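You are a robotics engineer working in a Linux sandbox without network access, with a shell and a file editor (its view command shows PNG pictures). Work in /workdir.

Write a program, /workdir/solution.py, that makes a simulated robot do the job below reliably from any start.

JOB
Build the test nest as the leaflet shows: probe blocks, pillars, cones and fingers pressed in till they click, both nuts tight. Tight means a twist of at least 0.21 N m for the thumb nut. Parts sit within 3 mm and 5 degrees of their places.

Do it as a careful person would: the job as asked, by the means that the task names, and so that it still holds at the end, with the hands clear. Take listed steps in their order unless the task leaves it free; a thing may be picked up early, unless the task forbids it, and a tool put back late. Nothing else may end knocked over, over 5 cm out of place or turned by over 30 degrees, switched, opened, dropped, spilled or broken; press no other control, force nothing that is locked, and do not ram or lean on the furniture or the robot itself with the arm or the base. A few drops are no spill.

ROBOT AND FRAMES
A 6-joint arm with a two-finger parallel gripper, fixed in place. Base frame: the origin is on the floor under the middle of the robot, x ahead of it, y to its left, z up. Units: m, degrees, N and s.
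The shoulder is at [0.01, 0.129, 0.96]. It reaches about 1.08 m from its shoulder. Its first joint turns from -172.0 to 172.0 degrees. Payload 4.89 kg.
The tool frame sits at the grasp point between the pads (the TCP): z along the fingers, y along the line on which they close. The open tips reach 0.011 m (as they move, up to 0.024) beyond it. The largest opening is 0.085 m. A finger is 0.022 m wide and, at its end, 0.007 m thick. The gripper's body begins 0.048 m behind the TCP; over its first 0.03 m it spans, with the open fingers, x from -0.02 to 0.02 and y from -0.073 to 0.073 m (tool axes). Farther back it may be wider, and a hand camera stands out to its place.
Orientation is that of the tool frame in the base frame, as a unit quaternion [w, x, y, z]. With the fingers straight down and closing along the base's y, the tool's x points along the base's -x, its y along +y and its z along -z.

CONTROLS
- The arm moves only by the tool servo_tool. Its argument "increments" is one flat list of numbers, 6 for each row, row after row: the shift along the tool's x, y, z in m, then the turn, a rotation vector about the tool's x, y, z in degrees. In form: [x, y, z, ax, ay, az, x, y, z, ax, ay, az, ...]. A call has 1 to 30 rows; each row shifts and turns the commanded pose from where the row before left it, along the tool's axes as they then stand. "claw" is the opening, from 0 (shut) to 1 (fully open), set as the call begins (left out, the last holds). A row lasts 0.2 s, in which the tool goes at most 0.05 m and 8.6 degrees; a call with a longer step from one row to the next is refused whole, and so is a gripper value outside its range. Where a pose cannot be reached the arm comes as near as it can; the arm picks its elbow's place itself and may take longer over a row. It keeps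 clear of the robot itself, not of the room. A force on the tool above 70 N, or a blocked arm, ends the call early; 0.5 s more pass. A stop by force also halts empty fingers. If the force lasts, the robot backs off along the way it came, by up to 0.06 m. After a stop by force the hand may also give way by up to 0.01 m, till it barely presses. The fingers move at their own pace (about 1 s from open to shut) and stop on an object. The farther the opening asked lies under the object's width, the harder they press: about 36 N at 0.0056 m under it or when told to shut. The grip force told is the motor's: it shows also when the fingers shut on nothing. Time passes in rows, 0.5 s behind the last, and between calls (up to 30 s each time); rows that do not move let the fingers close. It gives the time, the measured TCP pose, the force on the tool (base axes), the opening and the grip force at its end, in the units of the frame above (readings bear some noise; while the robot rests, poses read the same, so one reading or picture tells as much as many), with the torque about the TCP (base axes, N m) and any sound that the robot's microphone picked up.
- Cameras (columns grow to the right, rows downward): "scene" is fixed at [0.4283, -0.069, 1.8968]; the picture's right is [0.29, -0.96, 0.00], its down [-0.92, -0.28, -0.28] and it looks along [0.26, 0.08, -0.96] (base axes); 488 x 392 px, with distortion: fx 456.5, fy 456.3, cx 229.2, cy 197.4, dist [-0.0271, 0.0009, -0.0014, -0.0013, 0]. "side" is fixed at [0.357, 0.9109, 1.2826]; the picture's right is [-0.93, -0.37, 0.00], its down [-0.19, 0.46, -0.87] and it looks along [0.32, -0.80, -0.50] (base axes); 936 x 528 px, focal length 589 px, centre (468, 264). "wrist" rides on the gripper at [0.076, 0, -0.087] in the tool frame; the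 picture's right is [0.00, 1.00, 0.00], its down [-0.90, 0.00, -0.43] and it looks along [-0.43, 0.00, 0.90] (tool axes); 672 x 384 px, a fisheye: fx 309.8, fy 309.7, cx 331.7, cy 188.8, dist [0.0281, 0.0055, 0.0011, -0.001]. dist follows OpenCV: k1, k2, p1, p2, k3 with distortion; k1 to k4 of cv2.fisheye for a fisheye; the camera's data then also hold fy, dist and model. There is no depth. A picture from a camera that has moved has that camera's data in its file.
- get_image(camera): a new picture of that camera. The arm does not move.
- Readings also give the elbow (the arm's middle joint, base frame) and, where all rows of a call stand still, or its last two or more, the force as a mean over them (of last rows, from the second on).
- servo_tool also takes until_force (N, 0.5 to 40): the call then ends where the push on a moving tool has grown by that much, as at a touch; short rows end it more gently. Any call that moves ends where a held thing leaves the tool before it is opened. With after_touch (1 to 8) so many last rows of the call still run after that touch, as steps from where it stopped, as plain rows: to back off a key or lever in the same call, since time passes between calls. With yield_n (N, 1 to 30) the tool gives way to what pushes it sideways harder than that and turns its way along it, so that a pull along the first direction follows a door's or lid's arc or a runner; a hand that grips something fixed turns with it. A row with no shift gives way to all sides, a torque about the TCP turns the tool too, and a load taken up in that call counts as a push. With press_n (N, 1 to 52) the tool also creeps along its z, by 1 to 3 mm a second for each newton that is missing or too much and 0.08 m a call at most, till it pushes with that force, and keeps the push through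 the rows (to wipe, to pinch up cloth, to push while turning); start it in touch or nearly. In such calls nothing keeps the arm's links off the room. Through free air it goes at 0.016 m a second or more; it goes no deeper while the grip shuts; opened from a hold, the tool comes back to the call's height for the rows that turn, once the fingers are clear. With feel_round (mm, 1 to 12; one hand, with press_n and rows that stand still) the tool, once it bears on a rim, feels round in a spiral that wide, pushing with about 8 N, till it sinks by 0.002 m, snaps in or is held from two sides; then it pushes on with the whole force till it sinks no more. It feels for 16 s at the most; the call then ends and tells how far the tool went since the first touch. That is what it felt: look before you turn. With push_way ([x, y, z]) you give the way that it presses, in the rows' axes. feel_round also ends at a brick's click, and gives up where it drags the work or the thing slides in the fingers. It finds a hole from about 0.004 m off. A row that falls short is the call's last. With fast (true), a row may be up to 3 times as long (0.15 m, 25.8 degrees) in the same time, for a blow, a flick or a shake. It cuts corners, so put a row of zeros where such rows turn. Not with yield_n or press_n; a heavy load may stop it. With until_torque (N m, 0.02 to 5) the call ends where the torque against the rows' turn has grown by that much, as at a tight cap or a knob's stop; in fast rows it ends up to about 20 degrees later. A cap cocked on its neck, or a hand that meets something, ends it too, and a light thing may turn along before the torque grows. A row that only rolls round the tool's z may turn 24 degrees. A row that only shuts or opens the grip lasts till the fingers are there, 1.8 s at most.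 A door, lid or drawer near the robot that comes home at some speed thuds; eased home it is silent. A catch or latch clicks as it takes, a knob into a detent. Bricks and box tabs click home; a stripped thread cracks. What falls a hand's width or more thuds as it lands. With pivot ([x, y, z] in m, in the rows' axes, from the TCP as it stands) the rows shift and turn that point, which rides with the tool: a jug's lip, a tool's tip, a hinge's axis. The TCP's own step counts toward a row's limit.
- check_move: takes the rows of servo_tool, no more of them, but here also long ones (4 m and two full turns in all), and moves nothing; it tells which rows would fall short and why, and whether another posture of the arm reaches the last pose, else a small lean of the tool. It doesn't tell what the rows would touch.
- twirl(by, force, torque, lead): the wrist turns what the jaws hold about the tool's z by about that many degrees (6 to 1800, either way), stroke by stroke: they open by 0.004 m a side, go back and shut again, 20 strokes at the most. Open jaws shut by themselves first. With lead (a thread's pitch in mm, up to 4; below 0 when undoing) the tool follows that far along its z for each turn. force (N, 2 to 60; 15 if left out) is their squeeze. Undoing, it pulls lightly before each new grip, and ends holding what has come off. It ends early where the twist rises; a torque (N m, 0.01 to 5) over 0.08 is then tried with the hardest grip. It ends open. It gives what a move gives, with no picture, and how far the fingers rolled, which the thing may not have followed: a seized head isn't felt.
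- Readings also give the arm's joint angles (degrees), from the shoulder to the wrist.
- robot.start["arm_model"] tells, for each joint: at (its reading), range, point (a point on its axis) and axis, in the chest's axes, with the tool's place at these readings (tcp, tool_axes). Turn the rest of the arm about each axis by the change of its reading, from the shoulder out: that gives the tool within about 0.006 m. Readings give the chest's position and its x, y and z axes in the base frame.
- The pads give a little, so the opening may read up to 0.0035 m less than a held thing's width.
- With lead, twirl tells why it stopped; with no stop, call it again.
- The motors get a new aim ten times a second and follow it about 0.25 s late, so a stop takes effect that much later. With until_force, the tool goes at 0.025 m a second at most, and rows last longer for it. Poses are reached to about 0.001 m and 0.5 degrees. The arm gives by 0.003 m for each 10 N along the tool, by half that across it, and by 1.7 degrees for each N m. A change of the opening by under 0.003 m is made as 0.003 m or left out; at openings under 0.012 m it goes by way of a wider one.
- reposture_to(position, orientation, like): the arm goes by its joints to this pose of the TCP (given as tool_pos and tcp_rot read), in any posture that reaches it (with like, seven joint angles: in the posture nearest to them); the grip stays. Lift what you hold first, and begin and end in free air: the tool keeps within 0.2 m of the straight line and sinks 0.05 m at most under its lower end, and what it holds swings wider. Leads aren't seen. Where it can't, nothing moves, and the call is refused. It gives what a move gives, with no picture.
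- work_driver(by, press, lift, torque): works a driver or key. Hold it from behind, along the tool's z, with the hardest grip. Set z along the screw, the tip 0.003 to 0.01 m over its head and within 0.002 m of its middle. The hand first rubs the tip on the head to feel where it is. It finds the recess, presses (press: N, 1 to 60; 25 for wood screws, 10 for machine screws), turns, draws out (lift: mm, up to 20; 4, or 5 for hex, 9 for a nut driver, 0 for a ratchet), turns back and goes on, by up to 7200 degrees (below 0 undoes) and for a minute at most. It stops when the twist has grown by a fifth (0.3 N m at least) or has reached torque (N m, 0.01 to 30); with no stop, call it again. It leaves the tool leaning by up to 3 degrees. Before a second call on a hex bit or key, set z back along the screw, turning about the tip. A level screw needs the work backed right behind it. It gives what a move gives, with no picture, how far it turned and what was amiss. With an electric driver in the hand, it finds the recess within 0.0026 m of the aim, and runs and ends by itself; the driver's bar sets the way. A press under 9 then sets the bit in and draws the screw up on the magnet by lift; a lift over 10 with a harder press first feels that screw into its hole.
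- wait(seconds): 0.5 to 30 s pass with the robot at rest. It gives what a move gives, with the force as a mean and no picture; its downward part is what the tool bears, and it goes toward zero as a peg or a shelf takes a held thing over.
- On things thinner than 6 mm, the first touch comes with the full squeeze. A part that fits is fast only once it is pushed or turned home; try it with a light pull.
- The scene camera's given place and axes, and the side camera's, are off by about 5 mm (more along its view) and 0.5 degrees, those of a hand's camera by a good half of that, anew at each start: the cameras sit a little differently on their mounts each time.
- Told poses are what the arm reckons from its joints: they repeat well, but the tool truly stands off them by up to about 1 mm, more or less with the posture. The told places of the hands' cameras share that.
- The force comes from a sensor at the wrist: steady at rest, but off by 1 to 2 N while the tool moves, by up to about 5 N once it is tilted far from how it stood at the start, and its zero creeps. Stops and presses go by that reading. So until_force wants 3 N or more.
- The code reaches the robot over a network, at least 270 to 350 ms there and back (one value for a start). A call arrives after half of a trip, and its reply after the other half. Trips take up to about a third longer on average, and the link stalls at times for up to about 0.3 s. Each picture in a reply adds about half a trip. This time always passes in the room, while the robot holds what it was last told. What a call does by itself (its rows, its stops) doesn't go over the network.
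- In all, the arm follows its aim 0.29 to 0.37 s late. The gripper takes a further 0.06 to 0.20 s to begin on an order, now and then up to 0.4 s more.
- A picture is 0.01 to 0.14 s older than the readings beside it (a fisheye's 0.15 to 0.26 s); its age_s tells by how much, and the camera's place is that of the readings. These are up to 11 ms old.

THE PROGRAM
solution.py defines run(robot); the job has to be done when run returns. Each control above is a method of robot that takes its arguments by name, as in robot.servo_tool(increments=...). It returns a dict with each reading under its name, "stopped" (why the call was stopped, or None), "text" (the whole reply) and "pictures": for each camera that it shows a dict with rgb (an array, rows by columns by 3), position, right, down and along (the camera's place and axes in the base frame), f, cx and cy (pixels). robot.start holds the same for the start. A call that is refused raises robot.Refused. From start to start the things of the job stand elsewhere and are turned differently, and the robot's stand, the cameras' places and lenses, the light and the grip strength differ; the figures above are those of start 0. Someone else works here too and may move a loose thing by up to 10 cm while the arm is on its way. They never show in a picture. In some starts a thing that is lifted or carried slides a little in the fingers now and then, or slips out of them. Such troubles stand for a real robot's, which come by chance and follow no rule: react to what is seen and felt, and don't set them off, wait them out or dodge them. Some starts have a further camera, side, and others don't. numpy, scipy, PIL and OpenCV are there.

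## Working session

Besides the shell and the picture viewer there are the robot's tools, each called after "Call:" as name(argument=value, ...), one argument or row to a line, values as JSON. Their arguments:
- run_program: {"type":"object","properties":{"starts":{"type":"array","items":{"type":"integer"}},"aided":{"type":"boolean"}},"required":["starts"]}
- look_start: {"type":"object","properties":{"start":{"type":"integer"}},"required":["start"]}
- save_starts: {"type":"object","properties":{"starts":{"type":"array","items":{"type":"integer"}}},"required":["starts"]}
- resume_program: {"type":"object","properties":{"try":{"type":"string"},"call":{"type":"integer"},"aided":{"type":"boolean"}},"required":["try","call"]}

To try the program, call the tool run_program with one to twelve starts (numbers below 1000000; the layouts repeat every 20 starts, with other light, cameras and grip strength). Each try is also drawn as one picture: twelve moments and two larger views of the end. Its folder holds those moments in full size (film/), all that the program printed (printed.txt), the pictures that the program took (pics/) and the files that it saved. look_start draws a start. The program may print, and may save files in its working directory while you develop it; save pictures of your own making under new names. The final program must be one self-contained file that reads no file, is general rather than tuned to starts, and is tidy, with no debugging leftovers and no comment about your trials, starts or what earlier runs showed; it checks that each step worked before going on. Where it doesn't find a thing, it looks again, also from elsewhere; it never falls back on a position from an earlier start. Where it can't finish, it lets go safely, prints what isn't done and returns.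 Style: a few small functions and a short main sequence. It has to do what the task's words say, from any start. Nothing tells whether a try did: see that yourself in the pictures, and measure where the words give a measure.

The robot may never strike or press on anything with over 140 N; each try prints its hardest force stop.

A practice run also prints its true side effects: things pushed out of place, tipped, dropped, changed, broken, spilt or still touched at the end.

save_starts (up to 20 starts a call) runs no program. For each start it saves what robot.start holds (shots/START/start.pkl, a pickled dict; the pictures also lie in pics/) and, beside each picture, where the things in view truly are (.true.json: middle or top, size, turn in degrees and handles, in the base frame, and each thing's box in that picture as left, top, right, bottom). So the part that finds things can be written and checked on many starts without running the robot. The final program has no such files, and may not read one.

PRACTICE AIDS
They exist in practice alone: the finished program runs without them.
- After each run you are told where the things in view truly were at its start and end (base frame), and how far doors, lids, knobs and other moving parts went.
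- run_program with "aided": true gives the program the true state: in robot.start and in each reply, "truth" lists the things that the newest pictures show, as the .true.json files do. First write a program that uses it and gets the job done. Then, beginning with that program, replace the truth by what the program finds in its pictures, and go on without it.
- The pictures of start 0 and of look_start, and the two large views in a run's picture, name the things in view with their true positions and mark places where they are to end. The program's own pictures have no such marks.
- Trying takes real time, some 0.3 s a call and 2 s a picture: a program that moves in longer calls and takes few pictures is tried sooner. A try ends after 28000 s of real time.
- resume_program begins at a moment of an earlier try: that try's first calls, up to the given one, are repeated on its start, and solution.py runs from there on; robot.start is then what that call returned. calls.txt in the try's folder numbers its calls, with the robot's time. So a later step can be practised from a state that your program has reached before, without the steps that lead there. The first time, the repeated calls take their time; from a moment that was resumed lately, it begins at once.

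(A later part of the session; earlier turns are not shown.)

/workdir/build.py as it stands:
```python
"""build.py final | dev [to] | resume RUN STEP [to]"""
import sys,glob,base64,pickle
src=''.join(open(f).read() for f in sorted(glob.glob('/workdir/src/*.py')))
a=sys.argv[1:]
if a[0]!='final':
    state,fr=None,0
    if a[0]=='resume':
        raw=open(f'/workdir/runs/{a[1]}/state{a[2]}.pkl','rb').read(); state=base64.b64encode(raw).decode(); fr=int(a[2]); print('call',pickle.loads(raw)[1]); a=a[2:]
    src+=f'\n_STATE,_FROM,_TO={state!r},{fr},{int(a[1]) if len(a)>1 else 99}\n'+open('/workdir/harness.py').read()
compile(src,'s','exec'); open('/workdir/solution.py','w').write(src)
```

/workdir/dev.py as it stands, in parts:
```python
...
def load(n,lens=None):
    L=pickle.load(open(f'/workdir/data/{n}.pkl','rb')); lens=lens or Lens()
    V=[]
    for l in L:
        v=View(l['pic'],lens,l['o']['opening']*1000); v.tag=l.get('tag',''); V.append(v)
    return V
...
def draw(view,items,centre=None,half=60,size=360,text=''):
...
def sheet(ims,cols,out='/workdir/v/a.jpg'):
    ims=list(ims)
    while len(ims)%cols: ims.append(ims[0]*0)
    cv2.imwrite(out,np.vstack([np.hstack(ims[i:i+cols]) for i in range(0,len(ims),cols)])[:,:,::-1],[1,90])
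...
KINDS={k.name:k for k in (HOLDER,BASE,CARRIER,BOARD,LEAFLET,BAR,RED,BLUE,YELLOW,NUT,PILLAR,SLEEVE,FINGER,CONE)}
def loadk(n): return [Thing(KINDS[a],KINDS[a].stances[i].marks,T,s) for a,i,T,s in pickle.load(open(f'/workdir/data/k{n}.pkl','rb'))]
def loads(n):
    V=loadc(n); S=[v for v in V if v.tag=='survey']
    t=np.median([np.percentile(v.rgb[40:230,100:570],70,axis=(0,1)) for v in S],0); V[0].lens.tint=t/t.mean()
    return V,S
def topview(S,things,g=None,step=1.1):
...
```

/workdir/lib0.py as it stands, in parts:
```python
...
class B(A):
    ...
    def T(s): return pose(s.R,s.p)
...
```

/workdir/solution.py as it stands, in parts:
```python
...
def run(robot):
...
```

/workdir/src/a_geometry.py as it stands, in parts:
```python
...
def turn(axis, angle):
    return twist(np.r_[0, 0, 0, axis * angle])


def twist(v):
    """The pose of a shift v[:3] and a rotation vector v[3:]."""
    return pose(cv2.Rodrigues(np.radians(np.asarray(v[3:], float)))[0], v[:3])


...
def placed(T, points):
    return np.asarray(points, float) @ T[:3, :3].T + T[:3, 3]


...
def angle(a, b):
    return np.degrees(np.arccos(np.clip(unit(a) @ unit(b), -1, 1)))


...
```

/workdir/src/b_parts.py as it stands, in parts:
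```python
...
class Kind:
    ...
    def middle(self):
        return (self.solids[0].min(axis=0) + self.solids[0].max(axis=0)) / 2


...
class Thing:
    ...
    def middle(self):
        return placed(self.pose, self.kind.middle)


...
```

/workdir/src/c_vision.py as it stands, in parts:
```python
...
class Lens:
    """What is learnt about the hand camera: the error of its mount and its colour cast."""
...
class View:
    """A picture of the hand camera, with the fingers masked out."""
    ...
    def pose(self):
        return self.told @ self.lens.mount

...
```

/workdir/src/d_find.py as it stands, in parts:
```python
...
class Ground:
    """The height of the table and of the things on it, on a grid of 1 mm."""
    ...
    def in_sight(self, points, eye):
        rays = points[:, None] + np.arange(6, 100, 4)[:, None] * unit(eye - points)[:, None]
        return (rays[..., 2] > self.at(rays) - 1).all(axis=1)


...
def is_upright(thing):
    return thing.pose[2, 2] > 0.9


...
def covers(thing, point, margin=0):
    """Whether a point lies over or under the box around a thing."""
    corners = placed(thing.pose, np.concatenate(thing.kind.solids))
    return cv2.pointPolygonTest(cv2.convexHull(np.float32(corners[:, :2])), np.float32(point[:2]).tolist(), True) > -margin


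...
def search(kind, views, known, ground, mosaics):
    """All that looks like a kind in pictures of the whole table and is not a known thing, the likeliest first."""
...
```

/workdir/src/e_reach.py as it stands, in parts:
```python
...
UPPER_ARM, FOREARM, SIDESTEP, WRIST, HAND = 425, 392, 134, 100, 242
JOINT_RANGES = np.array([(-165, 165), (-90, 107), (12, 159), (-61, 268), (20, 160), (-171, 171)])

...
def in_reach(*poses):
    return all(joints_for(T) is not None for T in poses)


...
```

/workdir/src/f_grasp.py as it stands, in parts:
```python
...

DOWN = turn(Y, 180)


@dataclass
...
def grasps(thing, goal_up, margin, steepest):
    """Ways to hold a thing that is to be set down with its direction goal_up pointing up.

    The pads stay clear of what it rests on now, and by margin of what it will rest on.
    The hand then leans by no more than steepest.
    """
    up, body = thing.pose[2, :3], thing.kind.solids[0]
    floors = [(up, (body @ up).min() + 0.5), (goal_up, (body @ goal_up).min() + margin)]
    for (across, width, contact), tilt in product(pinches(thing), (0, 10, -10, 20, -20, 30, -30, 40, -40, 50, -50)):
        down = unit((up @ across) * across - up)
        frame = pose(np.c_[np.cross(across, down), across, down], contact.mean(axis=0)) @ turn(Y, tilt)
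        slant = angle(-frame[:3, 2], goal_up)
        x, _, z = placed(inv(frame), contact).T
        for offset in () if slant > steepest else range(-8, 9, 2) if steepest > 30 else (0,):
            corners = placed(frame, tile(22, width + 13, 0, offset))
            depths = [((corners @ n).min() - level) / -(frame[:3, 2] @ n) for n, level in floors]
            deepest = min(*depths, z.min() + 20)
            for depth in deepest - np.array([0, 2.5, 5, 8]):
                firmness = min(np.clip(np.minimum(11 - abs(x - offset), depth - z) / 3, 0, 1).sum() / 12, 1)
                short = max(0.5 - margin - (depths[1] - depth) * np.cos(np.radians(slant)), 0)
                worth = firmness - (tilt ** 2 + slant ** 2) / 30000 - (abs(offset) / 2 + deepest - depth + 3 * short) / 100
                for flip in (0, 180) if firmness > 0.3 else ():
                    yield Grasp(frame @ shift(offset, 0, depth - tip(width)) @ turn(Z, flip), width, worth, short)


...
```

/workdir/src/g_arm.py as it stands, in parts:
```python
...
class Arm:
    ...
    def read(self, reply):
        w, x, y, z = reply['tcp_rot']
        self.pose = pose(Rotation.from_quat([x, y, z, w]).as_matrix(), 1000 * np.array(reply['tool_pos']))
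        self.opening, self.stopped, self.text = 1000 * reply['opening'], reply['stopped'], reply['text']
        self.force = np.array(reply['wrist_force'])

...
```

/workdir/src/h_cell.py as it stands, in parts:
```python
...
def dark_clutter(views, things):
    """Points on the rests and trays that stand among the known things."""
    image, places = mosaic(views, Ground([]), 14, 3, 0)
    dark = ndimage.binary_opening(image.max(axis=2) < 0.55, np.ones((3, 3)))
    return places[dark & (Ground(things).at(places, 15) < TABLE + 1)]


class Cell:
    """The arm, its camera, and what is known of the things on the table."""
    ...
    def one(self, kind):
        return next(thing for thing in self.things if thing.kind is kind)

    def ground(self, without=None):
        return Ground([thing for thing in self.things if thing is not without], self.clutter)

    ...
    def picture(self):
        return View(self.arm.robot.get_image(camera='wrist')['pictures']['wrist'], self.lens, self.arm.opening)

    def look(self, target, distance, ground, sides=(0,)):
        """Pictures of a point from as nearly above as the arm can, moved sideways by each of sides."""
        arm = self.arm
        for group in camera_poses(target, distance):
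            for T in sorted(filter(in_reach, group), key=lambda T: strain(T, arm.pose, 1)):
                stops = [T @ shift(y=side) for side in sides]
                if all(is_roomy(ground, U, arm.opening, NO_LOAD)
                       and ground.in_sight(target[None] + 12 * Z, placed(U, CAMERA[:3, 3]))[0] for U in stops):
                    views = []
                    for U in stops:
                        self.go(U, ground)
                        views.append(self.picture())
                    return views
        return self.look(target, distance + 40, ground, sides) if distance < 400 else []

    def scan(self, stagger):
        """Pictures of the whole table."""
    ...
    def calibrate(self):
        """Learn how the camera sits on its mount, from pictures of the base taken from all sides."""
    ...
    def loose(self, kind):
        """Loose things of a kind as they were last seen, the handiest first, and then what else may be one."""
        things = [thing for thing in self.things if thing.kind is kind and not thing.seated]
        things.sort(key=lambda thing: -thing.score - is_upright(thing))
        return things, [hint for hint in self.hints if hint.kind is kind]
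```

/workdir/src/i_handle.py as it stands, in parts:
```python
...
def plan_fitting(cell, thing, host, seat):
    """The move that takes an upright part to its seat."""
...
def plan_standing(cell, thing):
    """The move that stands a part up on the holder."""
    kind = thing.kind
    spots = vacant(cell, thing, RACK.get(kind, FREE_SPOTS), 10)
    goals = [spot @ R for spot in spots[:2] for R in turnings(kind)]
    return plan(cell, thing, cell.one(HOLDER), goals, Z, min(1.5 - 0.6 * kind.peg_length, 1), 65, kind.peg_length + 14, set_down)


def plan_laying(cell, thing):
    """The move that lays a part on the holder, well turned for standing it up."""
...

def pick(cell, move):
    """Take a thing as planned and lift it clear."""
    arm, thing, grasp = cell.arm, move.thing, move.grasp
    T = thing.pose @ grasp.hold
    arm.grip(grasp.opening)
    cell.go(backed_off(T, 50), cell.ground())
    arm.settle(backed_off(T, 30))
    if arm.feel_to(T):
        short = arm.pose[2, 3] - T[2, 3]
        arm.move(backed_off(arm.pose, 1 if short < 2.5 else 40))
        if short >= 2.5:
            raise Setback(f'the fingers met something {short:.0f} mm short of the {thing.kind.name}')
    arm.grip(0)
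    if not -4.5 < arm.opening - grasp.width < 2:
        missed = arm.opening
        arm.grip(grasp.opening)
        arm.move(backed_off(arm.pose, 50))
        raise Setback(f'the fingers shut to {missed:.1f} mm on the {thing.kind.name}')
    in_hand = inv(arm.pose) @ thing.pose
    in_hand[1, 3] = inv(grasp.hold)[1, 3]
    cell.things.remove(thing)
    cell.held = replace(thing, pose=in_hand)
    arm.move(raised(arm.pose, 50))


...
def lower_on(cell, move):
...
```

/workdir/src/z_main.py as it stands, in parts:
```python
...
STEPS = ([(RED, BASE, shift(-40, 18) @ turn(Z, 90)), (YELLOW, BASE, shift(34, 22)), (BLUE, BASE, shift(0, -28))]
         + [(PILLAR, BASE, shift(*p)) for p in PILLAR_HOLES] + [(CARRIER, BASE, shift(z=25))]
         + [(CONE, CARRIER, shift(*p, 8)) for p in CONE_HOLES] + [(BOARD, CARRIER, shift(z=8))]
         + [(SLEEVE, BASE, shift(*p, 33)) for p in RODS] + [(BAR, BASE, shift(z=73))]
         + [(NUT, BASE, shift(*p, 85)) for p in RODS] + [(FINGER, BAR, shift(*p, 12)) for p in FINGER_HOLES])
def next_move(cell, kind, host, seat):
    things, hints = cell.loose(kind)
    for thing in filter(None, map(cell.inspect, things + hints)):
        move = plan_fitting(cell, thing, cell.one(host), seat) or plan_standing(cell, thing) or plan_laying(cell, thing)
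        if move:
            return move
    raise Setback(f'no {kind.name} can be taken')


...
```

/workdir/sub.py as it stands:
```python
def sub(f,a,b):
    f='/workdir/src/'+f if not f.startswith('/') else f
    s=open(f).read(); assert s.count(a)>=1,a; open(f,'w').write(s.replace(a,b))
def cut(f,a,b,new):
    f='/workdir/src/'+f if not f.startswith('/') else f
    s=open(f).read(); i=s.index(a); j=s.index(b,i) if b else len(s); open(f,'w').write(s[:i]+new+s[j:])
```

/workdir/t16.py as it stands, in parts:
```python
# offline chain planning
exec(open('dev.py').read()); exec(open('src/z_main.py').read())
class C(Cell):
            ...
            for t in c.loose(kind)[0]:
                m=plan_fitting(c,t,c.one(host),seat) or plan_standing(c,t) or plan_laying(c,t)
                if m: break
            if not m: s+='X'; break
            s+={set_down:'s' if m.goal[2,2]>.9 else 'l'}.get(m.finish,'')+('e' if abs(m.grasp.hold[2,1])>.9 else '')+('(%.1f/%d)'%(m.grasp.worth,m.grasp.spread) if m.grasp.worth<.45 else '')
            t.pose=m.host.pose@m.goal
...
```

```bash
cd /workdir; python - <<'EOF'
exec(open('/workdir/sub.py').read())
sub('f_grasp.py',"(0, 10, -10, 20, -20, 30, -30, 40, -40, 50, -50)","TILTS")
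sub('f_grasp.py',"DOWN = turn(Y, 180)\n","DOWN = turn(Y, 180)\nTILTS = (0, 10, -10, 15, -15, 20, -20, 30, -30, 40, -40, 50, -50)\n")
sub('f_grasp.py',"depth - z) / 3, 0, 1)","depth - z) / 2, 0, 1)")
sub('f_grasp.py',"firmness > 0.3 else","firmness > 0.25 else")
sub('f_grasp.py',"range(-8, 9, 2)","range(-8, 9)")
sub('e_reach.py',"(20, 160)","(13, 167)")
sub('i_handle.py',", 1), 65, kind",", 1), 76, kind")
sub('i_handle.py',"for spot in spots[:2] for R","for spot in spots for R")
sub('i_handle.py',"def pick(","""def plan_next(cell, thing, host, seat):
    move = plan_fitting(cell, thing, cell.one(host), seat)
    if move:
        return move
    standing = plan_standing(cell, thing)
    if is_upright(thing) or standing and (standing.grasp.worth > 0.4 or covers(cell.one(HOLDER), thing.middle, -20)):
        return standing
    laying = plan_laying(cell, thing)
    return laying if laying and not (standing and standing.grasp.worth > laying.grasp.worth - 0.2) else standing


def pick(""")
sub('z_main.py',"plan_fitting(cell, thing, cell.one(host), seat) or plan_standing(cell, thing) or plan_laying(cell, thing)","plan_next(cell, thing, host, seat)")
sub('/workdir/t16.py',"plan_fitting(c,t,c.one(host),seat) or plan_standing(c,t) or plan_laying(c,t)","plan_next(c,t,host,seat)")
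sub('/workdir/t16.py',"if m.grasp.worth<.45 else '')","if m.grasp.worth<.35 else '')+('%.0f'%angle(m.grasp.hold[:3,2],-Z) if kind is CONE and m.goal[2,2]>.9 and m.finish is set_down else '')")
EOF
export OMP_NUM_THREADS=1 OPENBLAS_NUM_THREADS=1; (python t16.py 0 1 2 3 4 5 6 7 8 9 > o1.txt 2>&1 &  python t16.py 10 11 12 13 14 15 16 17 18 19 > o2.txt 2>&1; wait); cat o1.txt o2.txt
```

```text
0: red:les yel:ls pil:les pil:X pil:le(0.3/1)s con:ls(0.0/5)70 con:ls(0.0/5)70 con:ls(0.0/5)70 con:ls(0.0/5)70 28s
1: blu:les pil:les con:ls(0.0/5)70 con:ls(0.0/5)70 con:ls(0.0/5)70 16s
2: yel:ls pil:les pil:ls pil:ls con:les(0.0/5)70 con:ls(0.0/5)70 con:ls(0.0/5)70 con:ls(0.0/5)70 30s
3: red:ls yel:ls pil:les pil:ls pil:X con:ls(0.0/5)70 con:ls(0.0/5)70 con:ls(0.0/5)70 27s
4: red:ls yel:ls blu:ls pil:ls pil:les pil:le(0.3/1)s con:ls(0.0/5)70 16s
5: yel:ls pil:les pil:ls pil:les con:ls(0.0/5)70 con:ls(0.0/5)70 con:ls(0.0/5)70 con:ls(0.0/5)70 28s
6: red:ls pil:les pil:ls con:ls(0.0/5)70 con:ls(0.0/5)70 con:ls(0.0/5)70 20s
7: yel:ls pil:ls pil:ls pil:ls pil:les con:ls(0.0/5)70 con:le(0.3/1)s(0.0/5)70 con:ls(0.0/5)70 23s
8: red:ls yel:ls pil:ls con:les(0.0/5)70 con:ls(0.0/5)70 con:les(0.0/5)70 con:ls(0.0/5)70 28s
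9: pil:ls con:ls(0.0/5)70 con:les(0.0/5)70 con:ls(0.0/5)70 con:X 18s
10: yel:les pil:l(0.0/1)s pil:ls con:ls(0.0/5)70 con:ls(0.0/5)70 con:X 17s
11: blu:ls pil:l(0.1/1)s pil:les pil:ls con:les(-0.0/5)70 con:ls(0.0/5)70 con:ls(0.0/5)70 con:ls(0.0/5)70 21s
12: red:ls yel:ls pil:ls pil:les con:ls(0.0/5)70 con:ls(0.0/5)70 con:ls(0.0/5)70 17s
13: con:ls(0.0/5)70 con:ls(0.0/5)70 4s
14: con:ls(0.0/5)70 con:ls(0.0/5)70 con:ls(0.0/5)70 con:ls(0.0/5)70 15s
15: yel:ls pil:ls pil:ls pil:les con:les(-0.0/5)70 con:ls(0.0/5)70 con:ls(0.0/5)70 24s
16: pil:les con:ls(0.0/5)70 con:ls(0.0/5)70 con:ls(0.0/5)70 con:ls(0.0/5)70 18s
17: yel:ls blu:ls pil:ls pil:les con:ls(0.0/5)70 con:ls(0.0/5)70 con:ls(0.0/5)70 con:ls(0.0/5)70 24s
18: pil:ls con:ls(0.0/5)70 con:ls(0.0/5)70 con:ls(0.0/5)70 con:ls(0.0/5)70 pre:lelelele 27s
19: pil:les con:ls(0.0/5)70 con:ls(0.0/5)70 12s
```

```bash
cd /workdir; python - <<'EOF'
exec(open('/workdir/sub.py').read())
sub('i_handle.py',"min(1.5 - 0.6 * kind.peg_length, 1)","1 - 0.63 * kind.peg_length")
sub('i_handle.py',"""    if is_upright(thing) or standing and (standing.grasp.worth > 0.4 or covers(cell.one(HOLDER), thing.middle, -20)):""","""    enough = 0 if thing.kind is CONE else 0.35
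    if is_upright(thing) or standing and (standing.grasp.worth > enough or covers(cell.one(HOLDER), thing.middle, -20)):""")
EOF
python build.py dev 9
```

```text
(no output)
```

Call:
run_program(
  starts=[34,36,21],
)

```text
start 34: the program ran to its end; ended at 2 s after 1 calls; force stops 0; side effects: none; picture: runs/009_start34/film.png
truly, at the start (base frame, m): nest base middle [0.778, 0.047, 0.8], turned 89.0 degrees; carrier plate middle [0.629, -0.224, 0.771], turned -86.0 degrees; reference board middle [0.792, -0.199, 0.763], turned 178.0 degrees; spacer sleeve middle [0.66, -0.369, 0.76], turned 31.0 degrees; spacer sleeve middle [0.923, -0.274, 0.76], turned 93.0 degrees; press bar middle [0.636, 0.053, 0.762], turned -99.0 degrees; red probe block middle [0.55, 0.218, 0.75], turned 61.0 degrees; blue probe block middle [0.541, 0.134, 0.749], turned -36.0 degrees; yellow probe block middle [0.735, 0.29, 0.767], turned -90.0 degrees; support pillar middle [0.564, 0.47, 0.747], turned 27.0 degrees; support pillar middle [0.648, 0.535, 0.747], turned 135.0 degrees; support pillar middle [0.762, 0.226, 0.747], turned -79.0 degrees; support pillar middle [0.891, 0.179, 0.747], turned -63.0 degrees; guide cone middle [0.548, 0.37, 0.746], turned -64.0 degrees; guide cone middle [0.621, 0.189, 0.746], turned 179.0 degrees; guide cone middle [0.68, 0.201, 0.746], turned 70.0 degrees
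truly, at the end (base frame, m): nest base middle [0.778, 0.047, 0.8], turned 89.0 degrees; carrier plate middle [0.629, -0.224, 0.771], turned -86.0 degrees; reference board middle [0.792, -0.199, 0.763], turned 178.0 degrees; spacer sleeve middle [0.66, -0.369, 0.76], turned 31.0 degrees; spacer sleeve middle [0.923, -0.274, 0.76], turned 93.0 degrees; press bar middle [0.636, 0.053, 0.762], turned -99.0 degrees; red probe block middle [0.55, 0.218, 0.75], turned 61.0 degrees; blue probe block middle [0.541, 0.134, 0.749], turned -36.0 degrees; yellow probe block middle [0.735, 0.29, 0.767], turned -90.0 degrees; support pillar middle [0.564, 0.47, 0.747], turned 27.0 degrees; support pillar middle [0.648, 0.535, 0.747], turned 135.0 degrees; support pillar middle [0.762, 0.226, 0.747], turned -79.0 degrees; support pillar middle [0.891, 0.179, 0.747], turned -63.0 degrees; guide cone middle [0.548, 0.37, 0.746], turned -64.0 degrees; guide cone middle [0.621, 0.189, 0.746], turned 179.0 degrees; guide cone middle [0.68, 0.201, 0.746], turned 70.0 degrees
  return _methods._mean(a, axis=axis, dtype=dtype,
  ret = ret.dtype.type(ret / rcount)
step -1 Setback('the base, the holder and the leaflet were not all found')

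start 36: the program ran to its end; ended at 2 s after 1 calls; force stops 0; side effects: none; picture: runs/009_start36/film.png
truly, at the start (base frame, m): nest base middle [0.67, 0.119, 0.8], turned -96.0 degrees; carrier plate middle [0.508, -0.167, 0.771], turned -93.0 degrees; reference board middle [0.708, -0.091, 0.764], turned -85.0 degrees; spacer sleeve middle [0.863, -0.187, 0.76], turned -75.0 degrees; spacer sleeve middle [0.885, -0.137, 0.76], turned -148.0 degrees; press bar middle [0.5, 0.13, 0.762], turned -90.0 degrees; red probe block middle [0.602, 0.581, 0.75], turned -8.0 degrees; blue probe block middle [0.494, 0.566, 0.749], turned -108.0 degrees; yellow probe block middle [0.77, 0.297, 0.752], turned 11.0 degrees; support pillar middle [0.789, 0.492, 0.747], turned -96.0 degrees; support pillar middle [0.555, 0.578, 0.747], turned 43.0 degrees; support pillar middle [0.442, 0.121, 0.747], turned 122.0 degrees; support pillar middle [0.43, 0.366, 0.747], turned -84.0 degrees; guide cone middle [0.552, 0.199, 0.746], turned -161.0 degrees; guide cone middle [0.548, 0.24, 0.746], turned -30.0 degrees; guide cone middle [0.811, 0.497, 0.746], turned 42.0 degrees
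truly, at the end (base frame, m): nest base middle [0.67, 0.119, 0.8], turned -96.0 degrees; carrier plate middle [0.508, -0.167, 0.771], turned -93.0 degrees; reference board middle [0.708, -0.091, 0.764], turned -85.0 degrees; spacer sleeve middle [0.863, -0.187, 0.76], turned -75.0 degrees; spacer sleeve middle [0.885, -0.137, 0.76], turned -148.0 degrees; press bar middle [0.5, 0.13, 0.762], turned -90.0 degrees; red probe block middle [0.602, 0.581, 0.75], turned -8.0 degrees; blue probe block middle [0.494, 0.566, 0.749], turned -108.0 degrees; yellow probe block middle [0.77, 0.297, 0.752], turned 11.0 degrees; support pillar middle [0.789, 0.492, 0.747], turned -96.0 degrees; support pillar middle [0.555, 0.578, 0.747], turned 43.0 degrees; support pillar middle [0.442, 0.121, 0.747], turned 122.0 degrees; support pillar middle [0.43, 0.366, 0.747], turned -84.0 degrees; guide cone middle [0.552, 0.199, 0.746], turned -161.0 degrees; guide cone middle [0.548, 0.24, 0.746], turned -30.0 degrees; guide cone middle [0.811, 0.497, 0.746], turned 42.0 degrees
  return _methods._mean(a, axis=axis, dtype=dtype,
  ret = ret.dtype.type(ret / rcount)
step -1 Setback('the base, the holder and the leaflet were not all found')

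start 21: the program ran to its end; ended at 2 s after 1 calls; force stops 0; side effects: none; picture: runs/009_start21/film.png
truly, at the start (base frame, m): nest base middle [0.645, 0.11, 0.8], turned 92.0 degrees; carrier plate middle [0.542, -0.202, 0.771], turned -73.0 degrees; reference board middle [0.715, -0.105, 0.764], turned -90.0 degrees; spacer sleeve middle [0.819, -0.232, 0.76], turned -13.0 degrees; spacer sleeve middle [0.769, 0.048, 0.76], turned -58.0 degrees; press bar middle [0.495, 0.125, 0.762], turned -94.0 degrees; red probe block middle [0.532, 0.602, 0.75], turned 168.0 degrees; blue probe block middle [0.447, 0.332, 0.749], turned 15.0 degrees; yellow probe block middle [0.727, 0.577, 0.752], turned -120.0 degrees; support pillar middle [0.809, 0.428, 0.747], turned 37.0 degrees; support pillar middle [0.529, 0.286, 0.747], turned -11.0 degrees; support pillar middle [0.455, 0.294, 0.747], turned 80.0 degrees; support pillar middle [0.459, 0.392, 0.747], turned 43.0 degrees; guide cone middle [0.454, 0.488, 0.746], turned -154.0 degrees; guide cone middle [0.474, 0.568, 0.746], turned -38.0 degrees; guide cone middle [0.791, 0.571, 0.746], turned -89.0 degrees
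truly, at the end (base frame, m): nest base middle [0.645, 0.11, 0.8], turned 92.0 degrees; carrier plate middle [0.542, -0.202, 0.771], turned -73.0 degrees; reference board middle [0.715, -0.105, 0.764], turned -90.0 degrees; spacer sleeve middle [0.819, -0.232, 0.76], turned -13.0 degrees; spacer sleeve middle [0.769, 0.048, 0.76], turned -58.0 degrees; press bar middle [0.495, 0.125, 0.762], turned -94.0 degrees; red probe block middle [0.532, 0.602, 0.75], turned 168.0 degrees; blue probe block middle [0.447, 0.332, 0.749], turned 15.0 degrees; yellow probe block middle [0.727, 0.577, 0.752], turned -120.0 degrees; support pillar middle [0.809, 0.428, 0.747], turned 37.0 degrees; support pillar middle [0.529, 0.286, 0.747], turned -11.0 degrees; support pillar middle [0.455, 0.294, 0.747], turned 80.0 degrees; support pillar middle [0.459, 0.392, 0.747], turned 43.0 degrees; guide cone middle [0.454, 0.488, 0.746], turned -154.0 degrees; guide cone middle [0.474, 0.568, 0.746], turned -38.0 degrees; guide cone middle [0.791, 0.571, 0.746], turned -89.0 degrees
  return _methods._mean(a, axis=axis, dtype=dtype,
  ret = ret.dtype.type(ret / rcount)
step -1 Setback('the base, the holder and the leaflet were not all found')
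```

```bash
cd /workdir; python - <<'EOF'
exec(open('/workdir/sub.py').read())
sub('h_cell.py',"""        arm = self.arm
        for group in camera_poses""","""        arm, mark = self.arm, np.array([[*target[:2], max(target[2] + 12, ground.at(target))]])
        for group in camera_poses""")
sub('h_cell.py',"ground.in_sight(target[None] + 12 * Z,","ground.in_sight(mark,")
EOF
cat > t17.py <<'EOF'
# kinematic mock: checks planning and routes on the cached layouts
exec(open('dev.py').read()); exec(open('src/z_main.py').read())
import traceback
class Mock:
    class Refused(Exception): pass
    def __init__(s,n):
        s.start=pickle.load(open(f'shots/{n}/start.pkl','rb')); s.T=Arm(s).pose; s.o=85; s.t=0; s.pics=0; s.cell=None; s.width=0
    def reply(s,text='',stopped=None):
        x,y,z,w=Rotation.from_matrix(s.T[:3,:3]).as_quat()
        return dict(tcp_rot=[w,x,y,z],tool_pos=s.T[:3,3]/1000,opening=s.o/1000,stopped=stopped,text=text,wrist_force=[0,0,0],ft_torque=[0,0,0],t=s.t)
    def servo_tool(s,increments,claw=None,**k):
        R=np.reshape(increments,(-1,6)); assert len(R)<=30; s.t+=.2*len(R)+.85
        for r in R:
            assert norm(r[:3])<=.05 and (norm(r[3:])<=8.6), r
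            s.T=s.T@twist(r*(1000,1000,1000,1,1,1))
            if not in_reach(s.T): print('[unreach]',end='')
        if claw is not None: s.o=max(claw*85,s.width if claw==0 and s.T[2,3]<s.zgrip+3 else 0); s.t+=.5
        return s.reply('heard: snap' if 'press_n' in k else '')
    def get_image(s,camera): s.pics+=1; s.t+=.5; return dict(pictures=dict(wrist=s.start['pictures']['wrist']))
fit=lambda m,T,*a,**k:T
agreement=lambda *a,**k:1
identify=lambda t,*a:replace(t,score=1)
_pick=pick
def pick(cell,move):
    r=cell.arm.robot; r.width=move.grasp.width; r.zgrip=(move.thing.pose@move.grasp.hold)[2,3]; _pick(cell,move); r.zgrip=-1
def screw_on(cell,move): return lower_on(cell,move)
for n in map(int,sys.argv[1:]):
    K=[t for t in loadk(n+100) if t.score>.56 and not(t.kind is BAR and n in(11,13,19)) and not (t.kind is CONE and t.middle[2]>756) or t.kind is BASE]
    r=Mock(n); r.zgrip=-1; c=Cell(r); t0=time.time(); print(n,end=': ')
    print('scan',len(c.scan(0)),end=' '); c.things=K; p=r.pics; c.calibrate(); print('cal',r.pics-p,end=' '); c.clutter=dark_clutter(loads(n)[1],K)
    for kind,host,seat in STEPS:
        if not c.loose(kind)[0] or not any(t.kind is host for t in c.things): continue
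        try:
            for i in range(4):
                m=next_move(c,kind,host,seat); pick(c,m)
                if m.finish(c,m): break
        except Setback as e:
            print('[%s: %s @%s]'%(kind.name,e,[f.name for f in traceback.extract_tb(e.__traceback__)][1:-1]),end=' ')
            if c.held: c.things.append(replace(c.held,pose=c.one(host).pose@seat,seated=True)); c.held=None
            else: t=c.loose(kind)[0][0]; t.pose=c.one(host).pose@seat; t.seated=True
    print('t%.0f pics%d cpu%.0fs'%(r.t,r.pics,time.time()-t0),flush=True)
EOF
export OMP_NUM_THREADS=1 OPENBLAS_NUM_THREADS=1; (python t17.py 0 1 2 > o1.txt 2>&1 &  python t17.py 14 16 17 > o2.txt 2>&1; wait); cat o1.txt o2.txt
```

```text
0: scan 18 cal 8 [pillar: no pillar can be taken @[]] t1212 pics145 cpu52s
1: scan 18 cal 8 t1061 pics122 cpu42s
2: scan 18 cal 8 [unreach][unreach][unreach][unreach]t1154 pics134 cpu58s
14: scan 18 cal 8 t1066 pics122 cpu41s
16: scan 18 cal 8 t1140 pics131 cpu47s
17: scan 18 cal 8 t1122 pics128 cpu47s
```

```bash
cd /workdir; python build.py dev 9
```

```text
(no output)
```

Call:
run_program(
  starts=[34,36,21],
)

```text
start 34: the program ran to its end; ended at 57 s after 37 calls; force stops 0; side effects: none; picture: runs/010_start34/film.png
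truly, at the start (base frame, m): nest base middle [0.778, 0.047, 0.8], turned 89.0 degrees; carrier plate middle [0.629, -0.224, 0.771], turned -86.0 degrees; reference board middle [0.792, -0.199, 0.763], turned 178.0 degrees; spacer sleeve middle [0.66, -0.369, 0.76], turned 31.0 degrees; spacer sleeve middle [0.923, -0.274, 0.76], turned 93.0 degrees; press bar middle [0.636, 0.053, 0.762], turned -99.0 degrees; red probe block middle [0.55, 0.218, 0.75], turned 61.0 degrees; blue probe block middle [0.541, 0.134, 0.749], turned -36.0 degrees; yellow probe block middle [0.735, 0.29, 0.767], turned -90.0 degrees; support pillar middle [0.564, 0.47, 0.747], turned 27.0 degrees; support pillar middle [0.648, 0.535, 0.747], turned 135.0 degrees; support pillar middle [0.762, 0.226, 0.747], turned -79.0 degrees; support pillar middle [0.891, 0.179, 0.747], turned -63.0 degrees; guide cone middle [0.548, 0.37, 0.746], turned -64.0 degrees; guide cone middle [0.621, 0.189, 0.746], turned 179.0 degrees; guide cone middle [0.68, 0.201, 0.746], turned 70.0 degrees
truly, at the end (base frame, m): nest base middle [0.778, 0.047, 0.8], turned 89.0 degrees; carrier plate middle [0.629, -0.224, 0.771], turned -86.0 degrees; reference board middle [0.792, -0.199, 0.763], turned 178.0 degrees; spacer sleeve middle [0.66, -0.369, 0.76], turned 31.0 degrees; spacer sleeve middle [0.923, -0.274, 0.76], turned 93.0 degrees; press bar middle [0.636, 0.053, 0.762], turned -99.0 degrees; red probe block middle [0.55, 0.218, 0.75], turned 61.0 degrees; blue probe block middle [0.541, 0.134, 0.749], turned -36.0 degrees; yellow probe block middle [0.735, 0.29, 0.767], turned -90.0 degrees; support pillar middle [0.564, 0.47, 0.747], turned 27.0 degrees; support pillar middle [0.648, 0.535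, 0.747], turned 135.0 degrees; support pillar middle [0.762, 0.226, 0.747], turned -79.0 degrees; support pillar middle [0.891, 0.179, 0.747], turned -63.0 degrees; guide cone middle [0.548, 0.37, 0.746], turned -64.0 degrees; guide cone middle [0.621, 0.189, 0.746], turned 179.0 degrees; guide cone middle [0.68, 0.201, 0.746], turned 70.0 degrees
step -1 Setback('the base, the holder and the leaflet were not all found')

start 36: the program ran to its end; ended at 169 s after 77 calls; force stops 0; side effects: none; picture: runs/010_start36/film.png
truly, at the start (base frame, m): nest base middle [0.67, 0.119, 0.8], turned -96.0 degrees; carrier plate middle [0.508, -0.167, 0.771], turned -93.0 degrees; reference board middle [0.708, -0.091, 0.764], turned -85.0 degrees; spacer sleeve middle [0.863, -0.187, 0.76], turned -75.0 degrees; spacer sleeve middle [0.885, -0.137, 0.76], turned -148.0 degrees; press bar middle [0.5, 0.13, 0.762], turned -90.0 degrees; red probe block middle [0.602, 0.581, 0.75], turned -8.0 degrees; blue probe block middle [0.494, 0.566, 0.749], turned -108.0 degrees; yellow probe block middle [0.77, 0.297, 0.752], turned 11.0 degrees; support pillar middle [0.789, 0.492, 0.747], turned -96.0 degrees; support pillar middle [0.555, 0.578, 0.747], turned 43.0 degrees; support pillar middle [0.442, 0.121, 0.747], turned 122.0 degrees; support pillar middle [0.43, 0.366, 0.747], turned -84.0 degrees; guide cone middle [0.552, 0.199, 0.746], turned -161.0 degrees; guide cone middle [0.548, 0.24, 0.746], turned -30.0 degrees; guide cone middle [0.811, 0.497, 0.746], turned 42.0 degrees
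truly, at the end (base frame, m): nest base middle [0.67, 0.119, 0.8], turned -96.0 degrees; carrier plate middle [0.508, -0.167, 0.771], turned -93.0 degrees; reference board middle [0.708, -0.091, 0.764], turned -85.0 degrees; spacer sleeve middle [0.863, -0.187, 0.76], turned -75.0 degrees; spacer sleeve middle [0.885, -0.137, 0.76], turned -148.0 degrees; press bar middle [0.5, 0.13, 0.762], turned -90.0 degrees; red probe block middle [0.635, 0.485, 0.767], turned 90.0 degrees; blue probe block middle [0.494, 0.566, 0.749], turned -108.0 degrees; yellow probe block middle [0.77, 0.297, 0.752], turned 11.0 degrees; support pillar middle [0.789, 0.492, 0.747], turned -96.0 degrees; support pillar middle [0.555, 0.578, 0.747], turned 43.0 degrees; support pillar middle [0.442, 0.121, 0.747], turned 122.0 degrees; support pillar middle [0.43, 0.366, 0.747], turned -84.0 degrees; guide cone middle [0.552, 0.199, 0.746], turned -161.0 degrees; guide cone middle [0.548, 0.24, 0.746], turned -30.0 degrees; guide cone middle [0.811, 0.497, 0.746], turned 42.0 degrees
step 0 TypeError("unsupported operand type(s) for -: 'float' and 'NoneType'")

start 21: the program ran to its end; ended at 62 s after 37 calls; force stops 0; side effects: none; picture: runs/010_start21/film.png
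truly, at the start (base frame, m): nest base middle [0.645, 0.11, 0.8], turned 92.0 degrees; carrier plate middle [0.542, -0.202, 0.771], turned -73.0 degrees; reference board middle [0.715, -0.105, 0.764], turned -90.0 degrees; spacer sleeve middle [0.819, -0.232, 0.76], turned -13.0 degrees; spacer sleeve middle [0.769, 0.048, 0.76], turned -58.0 degrees; press bar middle [0.495, 0.125, 0.762], turned -94.0 degrees; red probe block middle [0.532, 0.602, 0.75], turned 168.0 degrees; blue probe block middle [0.447, 0.332, 0.749], turned 15.0 degrees; yellow probe block middle [0.727, 0.577, 0.752], turned -120.0 degrees; support pillar middle [0.809, 0.428, 0.747], turned 37.0 degrees; support pillar middle [0.529, 0.286, 0.747], turned -11.0 degrees; support pillar middle [0.455, 0.294, 0.747], turned 80.0 degrees; support pillar middle [0.459, 0.392, 0.747], turned 43.0 degrees; guide cone middle [0.454, 0.488, 0.746], turned -154.0 degrees; guide cone middle [0.474, 0.568, 0.746], turned -38.0 degrees; guide cone middle [0.791, 0.571, 0.746], turned -89.0 degrees
truly, at the end (base frame, m): nest base middle [0.645, 0.11, 0.8], turned 92.0 degrees; carrier plate middle [0.542, -0.202, 0.771], turned -73.0 degrees; reference board middle [0.715, -0.105, 0.764], turned -90.0 degrees; spacer sleeve middle [0.819, -0.232, 0.76], turned -13.0 degrees; spacer sleeve middle [0.769, 0.048, 0.76], turned -58.0 degrees; press bar middle [0.495, 0.125, 0.762], turned -94.0 degrees; red probe block middle [0.532, 0.602, 0.75], turned 168.0 degrees; blue probe block middle [0.447, 0.332, 0.749], turned 15.0 degrees; yellow probe block middle [0.727, 0.577, 0.752], turned -120.0 degrees; support pillar middle [0.809, 0.428, 0.747], turned 37.0 degrees; support pillar middle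 [0.529, 0.286, 0.747], turned -11.0 degrees; support pillar middle [0.455, 0.294, 0.747], turned 80.0 degrees; support pillar middle [0.459, 0.392, 0.747], turned 43.0 degrees; guide cone middle [0.454, 0.488, 0.746], turned -154.0 degrees; guide cone middle [0.474, 0.568, 0.746], turned -38.0 degrees; guide cone middle [0.791, 0.571, 0.746], turned -89.0 degrees
step -1 Setback('the base, the holder and the leaflet were not all found')
```

```bash
cd /workdir; cat runs/010_start36/out.txt | cut -c1-230 | tail -75; cat >> dev.py <<'EOF'
def des(L): return [Thing(KINDS[a],KINDS[a].stances[i].marks,T,s,se) for a,i,T,s,se in L]
def runview(run,i,lens=None):
    d=pickle.load(open(glob.glob(f'/workdir/runs/{run}*/p{i}.pkl')[0],'rb')); v=View.__new__(View)
    v.rgb,v.told,v.focal,v.middle,v.bend,v.shades=d['rgb'],d['told'],d['focal'],d['middle'],d['bend'],{}
    v.free=np.unpackbits(d['free']).reshape(v.rgb.shape[:2]); v.lens=lens or Lens(d['state']['mount'],d['state']['tint'])
    v.things=des(d['state']['things']); v.tool=d['tool']; v.opening=d['opening']; v.held=d['held'] and des(d['held'])[0]
    return v
def result(run,i): return des(pickle.load(open(glob.glob(f'/workdir/runs/{run}*/r{i}.pkl')[0],'rb')))
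def runscan(run,first=1,lens=None):
    lens=lens or Lens(); S=[runview(run,i,lens) for i in range(first,first+18)]
    t=np.median([np.percentile(v.rgb[40:230,100:570],70,axis=(0,1)) for v in S],0); lens.tint=t/t.mean(); return S
def D(t): return 'None' if t is None else '%s %s tilt%.0f sc%.2f' % (t.kind.name, np.round(t.middle,1), angle(t.pose[:3, 2], Z), t.score)
EOF
python - <<'EOF'
exec(open('/workdir/dev.py').read())
ims=[]
for r in ('010_start34','010_start21'):
    S=runscan(r); known=[]; mos={}
    for k in LARGE_KINDS:
        f=search(k,S,known,Ground([]),mos); known+=f[:1]; print([D(t) for t in f[:2]])
    ims.append(topview(S,known,Ground([]),1.5))
sheet(ims,1)
EOF
```

```text
    leaflet [888.4 207.  871.4] tilt0 yaw-88 sc0.92 
    press bar [498.8 130.8 761.7] tilt3 yaw90 sc0.82 
    red block [598.1 583.1 748.4] tilt100 yaw-7 sc1.02 
    blue block [492.1 567.1 749.4] tilt94 yaw162 sc0.92 
    thumb nut [ 682.4 -205.   756.9] tilt8 yaw-1 sc0.94 
    thumb nut [ 567.6 -313.7  748.2] tilt7 yaw-1 sc0.91 
    yellow block [768.1 298.3 751.7] tilt90 yaw-80 sc1.08 
    pillar [787.7 497.6 745.9] tilt95 yaw82 sc0.86 
    pillar [443.4 118.5 745.6] tilt90 yaw-56 sc0.85 
    pillar [550.3 576.  746.5] tilt91 yaw-137 sc0.83 
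    pillar [424.  365.9 746.3] tilt91 yaw-172 sc0.78 
    finger [708.4 383.3 812.5] tilt3 yaw-0 sc0.94 
    finger [708.2 439.1 812.9] tilt2 yaw-1 sc0.92 
    sleeve [ 862.2 -185.8  759.5] tilt1 yaw-0 sc0.88 
    sleeve [ 883.9 -135.8  759.8] tilt1 yaw-0 sc0.68 
    cone [549.2 238.7 745. ] tilt92 yaw-30 sc0.76 
    cone [715.5 278.4 747.4] tilt84 yaw-105 sc0.74 
    cone [553.3 201.5 747.8] tilt84 yaw21 sc0.67 
    cone [807.1 495.8 747.4] tilt88 yaw-136 sc0.62 
    hints [('press bar', 0.4), ('sleeve', 0.48), ('sleeve', 0.29), ('sleeve', 0.29), ('sleeve', 0.27), ('cone', 0.42), ('cone', 0.37), ('cone', 0.31), ('cone', 0.26)]
STEP 0 red block c54 t97 real122 cpu39
   - c55 t126 n1 {'claw': 0.0} p[620.9 110.3 925.4] F[0.3, -0.1, -1.0] M[0.01, 0.01, 0.02] o0.0  mean force: [0.26, 0.11, -0.91]
   - c56 t130 n14  p[554.  548.7 819.4] F[0.6, -1.1, -0.8] M[0.18, 0.08, 0.05] o0.0  mean force: [0.56, -0.46, -0.85]
   - c58 t132 n4  p[619.5 529.1 817.6] F[0.7, -1.0, -0.8] M[0.14, 0.09, 0.07] o0.0  mean force: [1.03, -1.01, -0.95]
  inspect p28 red block [598.1 583.1 748.4] tilt100 yaw-7 sc1.02 -> red block [599.9 582.3 749.5] tilt90 yaw-8 sc0.79
  move red block set_down goal [-75.  30.   0.] up1.0 w32 worth0.84 short0.9 spread5 pick tilt40 cam0.6 slant50 at [612.  580.5 764.6]
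   - c60 t135 n1 {'claw': np.float64(39.0)} p[619.3 529.3 817.7] F[0.7, -0.9, -0.8] M[0.14, 0.08, 0.06] o38.7  mean force: [0.64, -0.88, -0.83]
   . c61 t140 n15  p[610.8 580.3 815.1] F[0.0, -0.6, -2.1] M[0.09, 0.13, -0.05] o38.7  
   . c62 t141 n1  p[612.9 581.2 794.4] F[-0.3, 0.1, -2.1] M[0.02, 0.09, 0.0] o38.7  
   . c63 t142 n1  p[611.5 580.  794.8] F[-0.2, -0.2, -1.8] M[0.05, 0.1, -0.03] o38.7  
   . c64 t143 n1  p[613.2 580.7 795.2] F[-0.4, -0.4, -2.1] M[0.06, 0.1, -0.05] o38.7  
   - c65 t146 n11 {'until_force': 5} p[611.7 580.7 764.6] F[-0.2, -0.3, -1.2] M[0.06, 0.12, -0.02] o38.7  
   - c66 t148 n1 {'claw': 0.0} p[611.9 580.7 765.3] F[0.2, -0.1, 0.2] M[0.06, 0.09, -0.03] o32.1  mean force: [0.08, -0.35, -0.47]
   . c67 t149 n2  p[610.4 580.6 814.4] F[-0.1, -0.3, -1.9] M[0.04, 0.11, -0.04] o32.1  
   . c68 t154 n19  p[633.7 501.4 801.6] F[-1.0, 3.4, -1.4] M[-0.41, -0.08, 0.05] o32.1  
  aim p29 held [-1.6  0.  -1.  -0.   1.5  0.1] sc0.75 host [ 1.7 -0.6  0.9 -0.   0.  -0. ] sc0.63 T [632.6 500.3 776.3]
   . c70 t156 n1  p[633.1 500.6 790.7] F[-1.1, 3.9, -1.4] M[-0.46, -0.09, 0.07] o32.1  
   . c71 t157 n1  p[632.3 499.8 789.8] F[-1.1, 4.0, -1.6] M[-0.47, -0.09, 0.06] o32.1  
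   . c72 t158 n1  p[632.9 500.5 790.9] F[-0.8, 3.7, -1.5] M[-0.46, -0.05, 0.03] o32.1  
   - c73 t160 n5 {'until_force': 4} p[632.5 500.6 786.7] F[-1.1, 3.2, -0.9] M[-0.43, -0.07, 0.04] o32.1 stopped in row 4: the force on the tool changed by as much as was asked; the commanded pose now lies on the row's line, as far
   - c74 t164 n2 {'press_n': 10, 'feel_round': 4} p[634.6 502.1 779. ] F[-0.9, 3.9, -0.5] M[-0.43, -0.08, 0.07] o32.1 stopped in row 2: it sank and bears again, or is held from two sides; the commanded pose is now the measured one
   - c75 t166 n1 {'claw': np.float64(39.0)} p[634.6 502.1 779. ] F[-0.9, 3.8, -1.1] M[-0.42, -0.07, 0.06] o38.7  mean force: [-0.94, 3.88, -1.19]
   . c76 t167 n2  p[634.3 502.  824.3] F[-0.9, 3.7, -2.0] M[-0.51, -0.07, 0.05] o38.7  
   - c77 t169 n1 {'claw': 0.0} p[634.1 501.6 824.1] F[-0.8, 3.7, -1.8] M[-0.5, -0.06, 0.03] o0.0  mean force: [-0.89, 3.74, -1.85]
Traceback (most recent call last):
  File "solution.py", line 1365, in run
    _run(_Robot(robot))
    ~~~~^^^^^^^^^^^^^^^
  File "solution.py", line 1296, in run
    install(cell, *step)
    ~~~~~~~^^^^^^^^^^^^^
  File "solution.py", line 1352, in install
    return _install(cell, kind, *a)
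  File "solution.py", line 1281, in install
    move = next_move(cell, kind, host, seat)
  File "solution.py", line 1328, in g
    r = f(*a, **k); after(r, *a, **k); return r
  File "solution.py", line 1271, in next_move
    for thing in filter(None, map(cell.inspect, things + hints)):
                 ~~~~~~^^^^^^^^^^^^^^^^^^^^^^^^^^^^^^^^^^^^^^^^^
  File "solution.py", line 1328, in g
    r = f(*a, **k); after(r, *a, **k); return r
  File "solution.py", line 1061, in inspect
    views = self.look(thing.middle, 240 if large else 175, self.ground(), (-45, 45) if large else (-35, 35))
  File "solution.py", line 994, in look
    for T in sorted(filter(in_reach, group), key=lambda T: strain(T, arm.pose, 1)):
             ~~~~~~^^^^^^^^^^^^^^^^^^^^^^^^^^^^^^^^^^^^^^^^^^^^^^^^^^^^^^^^^^^^^^^
  File "solution.py", line 994, in <lambda>
    for T in sorted(filter(in_reach, group), key=lambda T: strain(T, arm.pose, 1)):
                                                           ~~~~~~^^^^^^^^^^^^^^^^
  File "solution.py", line 871, in strain
    return norm((joints - (0, 0, 80, 0, 90, 0)) * (0, 0, 1, 0, 1, 0.3)) + travel * norm(joints - joints_for(other))
                                                                                        ~~~~~~~^~~~~~~~~~~~~~~~~~~
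TypeError: unsupported operand type(s) for -: 'float' and 'NoneType'
END step 0 t169 real165 cpu41 TypeError("unsupported operand type(s) for -: 'float' and 'NoneType'")
['holder [701.3 360.3 747.5] tilt0 sc0.25', 'holder [ 718.9 -222.2  747.5] tilt0 sc0.12']
['base [777.8  46.7 750.5] tilt0 sc0.29', 'base [ 777.2 -128.5  750.5] tilt0 sc0.19']
['carrier plate [ 625.7 -225.4  765.5] tilt1 sc0.50', 'carrier plate [669.2 691.7 757.3] tilt14 sc0.07']
['board [ 791.3 -195.7  759.6] tilt8 sc0.59', 'board [682.8  64.1 766.5] tilt4 sc0.11']
['leaflet [1021.2  133.   871.4] tilt0 sc0.58', 'leaflet [443.  368.1 871.4] tilt0 sc0.25']
['press bar [633.9  50.4 767.4] tilt4 sc0.66', 'press bar [447.4 756.9 735.5] tilt43 sc0.42']
['holder [602.4 408.4 747.5] tilt0 sc0.59', 'holder [616.6 123.4 747.5] tilt0 sc0.11']
['base [644.1 108.6 750.5] tilt0 sc0.58', 'base [ 540.9 -199.7  750.5] tilt0 sc0.21']
['carrier plate [ 540.6 -203.2  758.8] tilt0 sc0.65', 'carrier plate [480.  205.2 767.9] tilt7 sc0.06']
['board [ 713.9 -105.3  758.5] tilt1 sc0.65', 'board [460.7 179.9 762.2] tilt9 sc0.12']
['leaflet [339.5 100.4 871.4] tilt0 sc0.25', 'leaflet [ 733.1 -102.9  871.4] tilt0 sc0.22']
['press bar [ 412.1 -318.1  754.1] tilt89 sc0.51', 'press bar [413.3 391.9 758.7] tilt86 sc0.39']
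```

View /workdir/v/a.jpg

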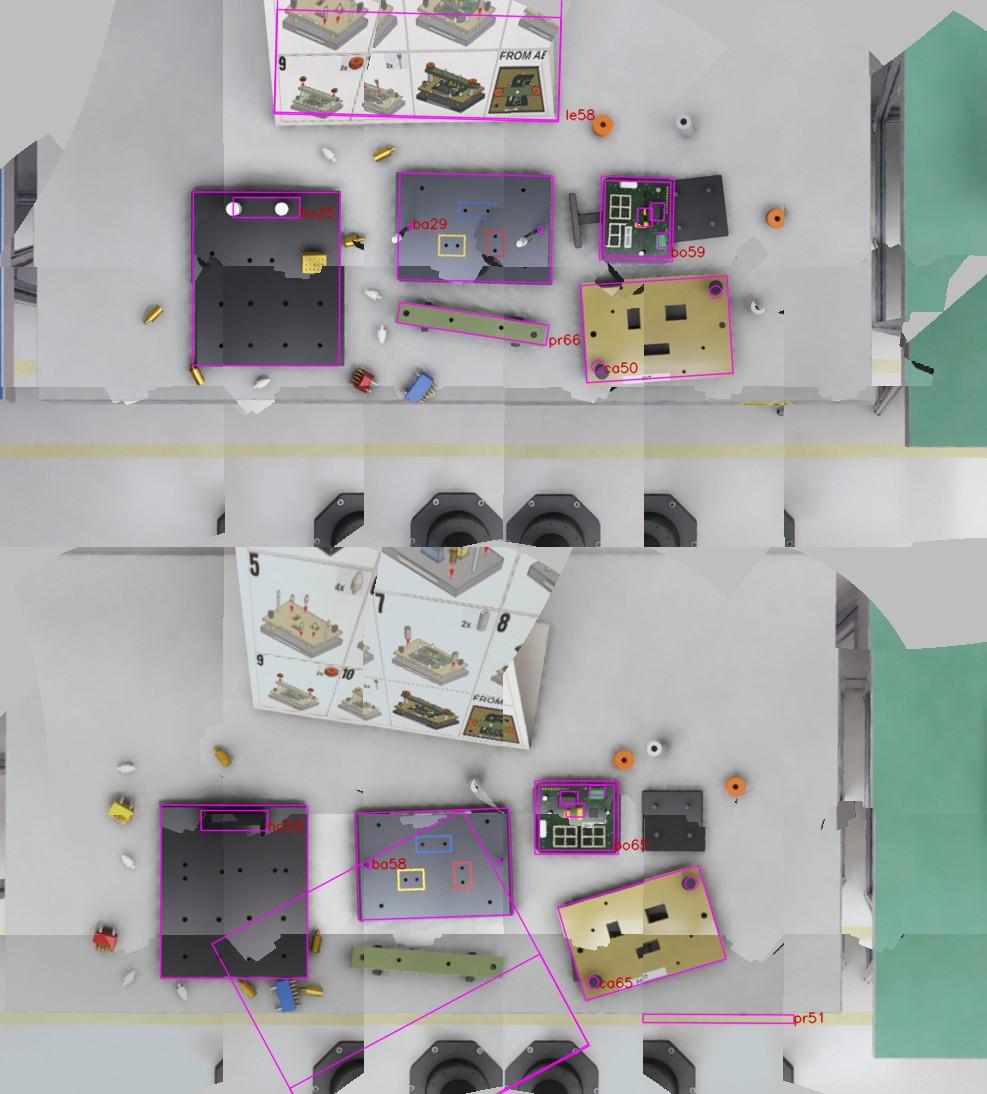

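```bash
cd /workdir; cat > show.py <<'EOF'
"""show.py RUN p1 p2 ...  [h=half]: crops round the result of each picture"""
exec(open('/workdir/dev.py').read())
ims=[];run=sys.argv[1];half=90;size=450;cols=3
for a in sys.argv[2:]:
    if a[0]=='h': half=int(a[1:]); continue
    if a[0]=='s': size=int(a[1:]); continue
    if a[0]=='c': cols=int(a[1:]); continue
    if '_' in a: run=a; continue
    i=int(a); v=runview(run,i)
    try: R=result(run,i)
    except IndexError:
        try: R=result(run,i+1)
        except IndexError: R=[]
    if half==0:
        im=draw(v,[(t.marks,t.pose) for t in R],text=a); im[v.free==0]=im[v.free==0]*.8+(40,0,0); ims.append(im)
    else: ims.append(draw(v,[(t.marks,t.pose) for t in R],R[0].middle if R else placed(v.pose,(0,-24,173)),half,size,run[-4:]+' '+a))
sheet(ims,min(cols,len(ims)))
EOF
python show.py 010_start36 h0 c2 27 28 29; grep -n "holder\|base\|mount" runs/010_start36/out.txt | head
```

```text
29:  survey p26 mount [0.3 0.8 0.5 0.1 0.2 0. ] 
30:    holder [603.5 410.6 747.5] tilt0 yaw-90 sc0.94 
31:    base [668.  119.8 750.5] tilt0 yaw-95 sc0.90 
```

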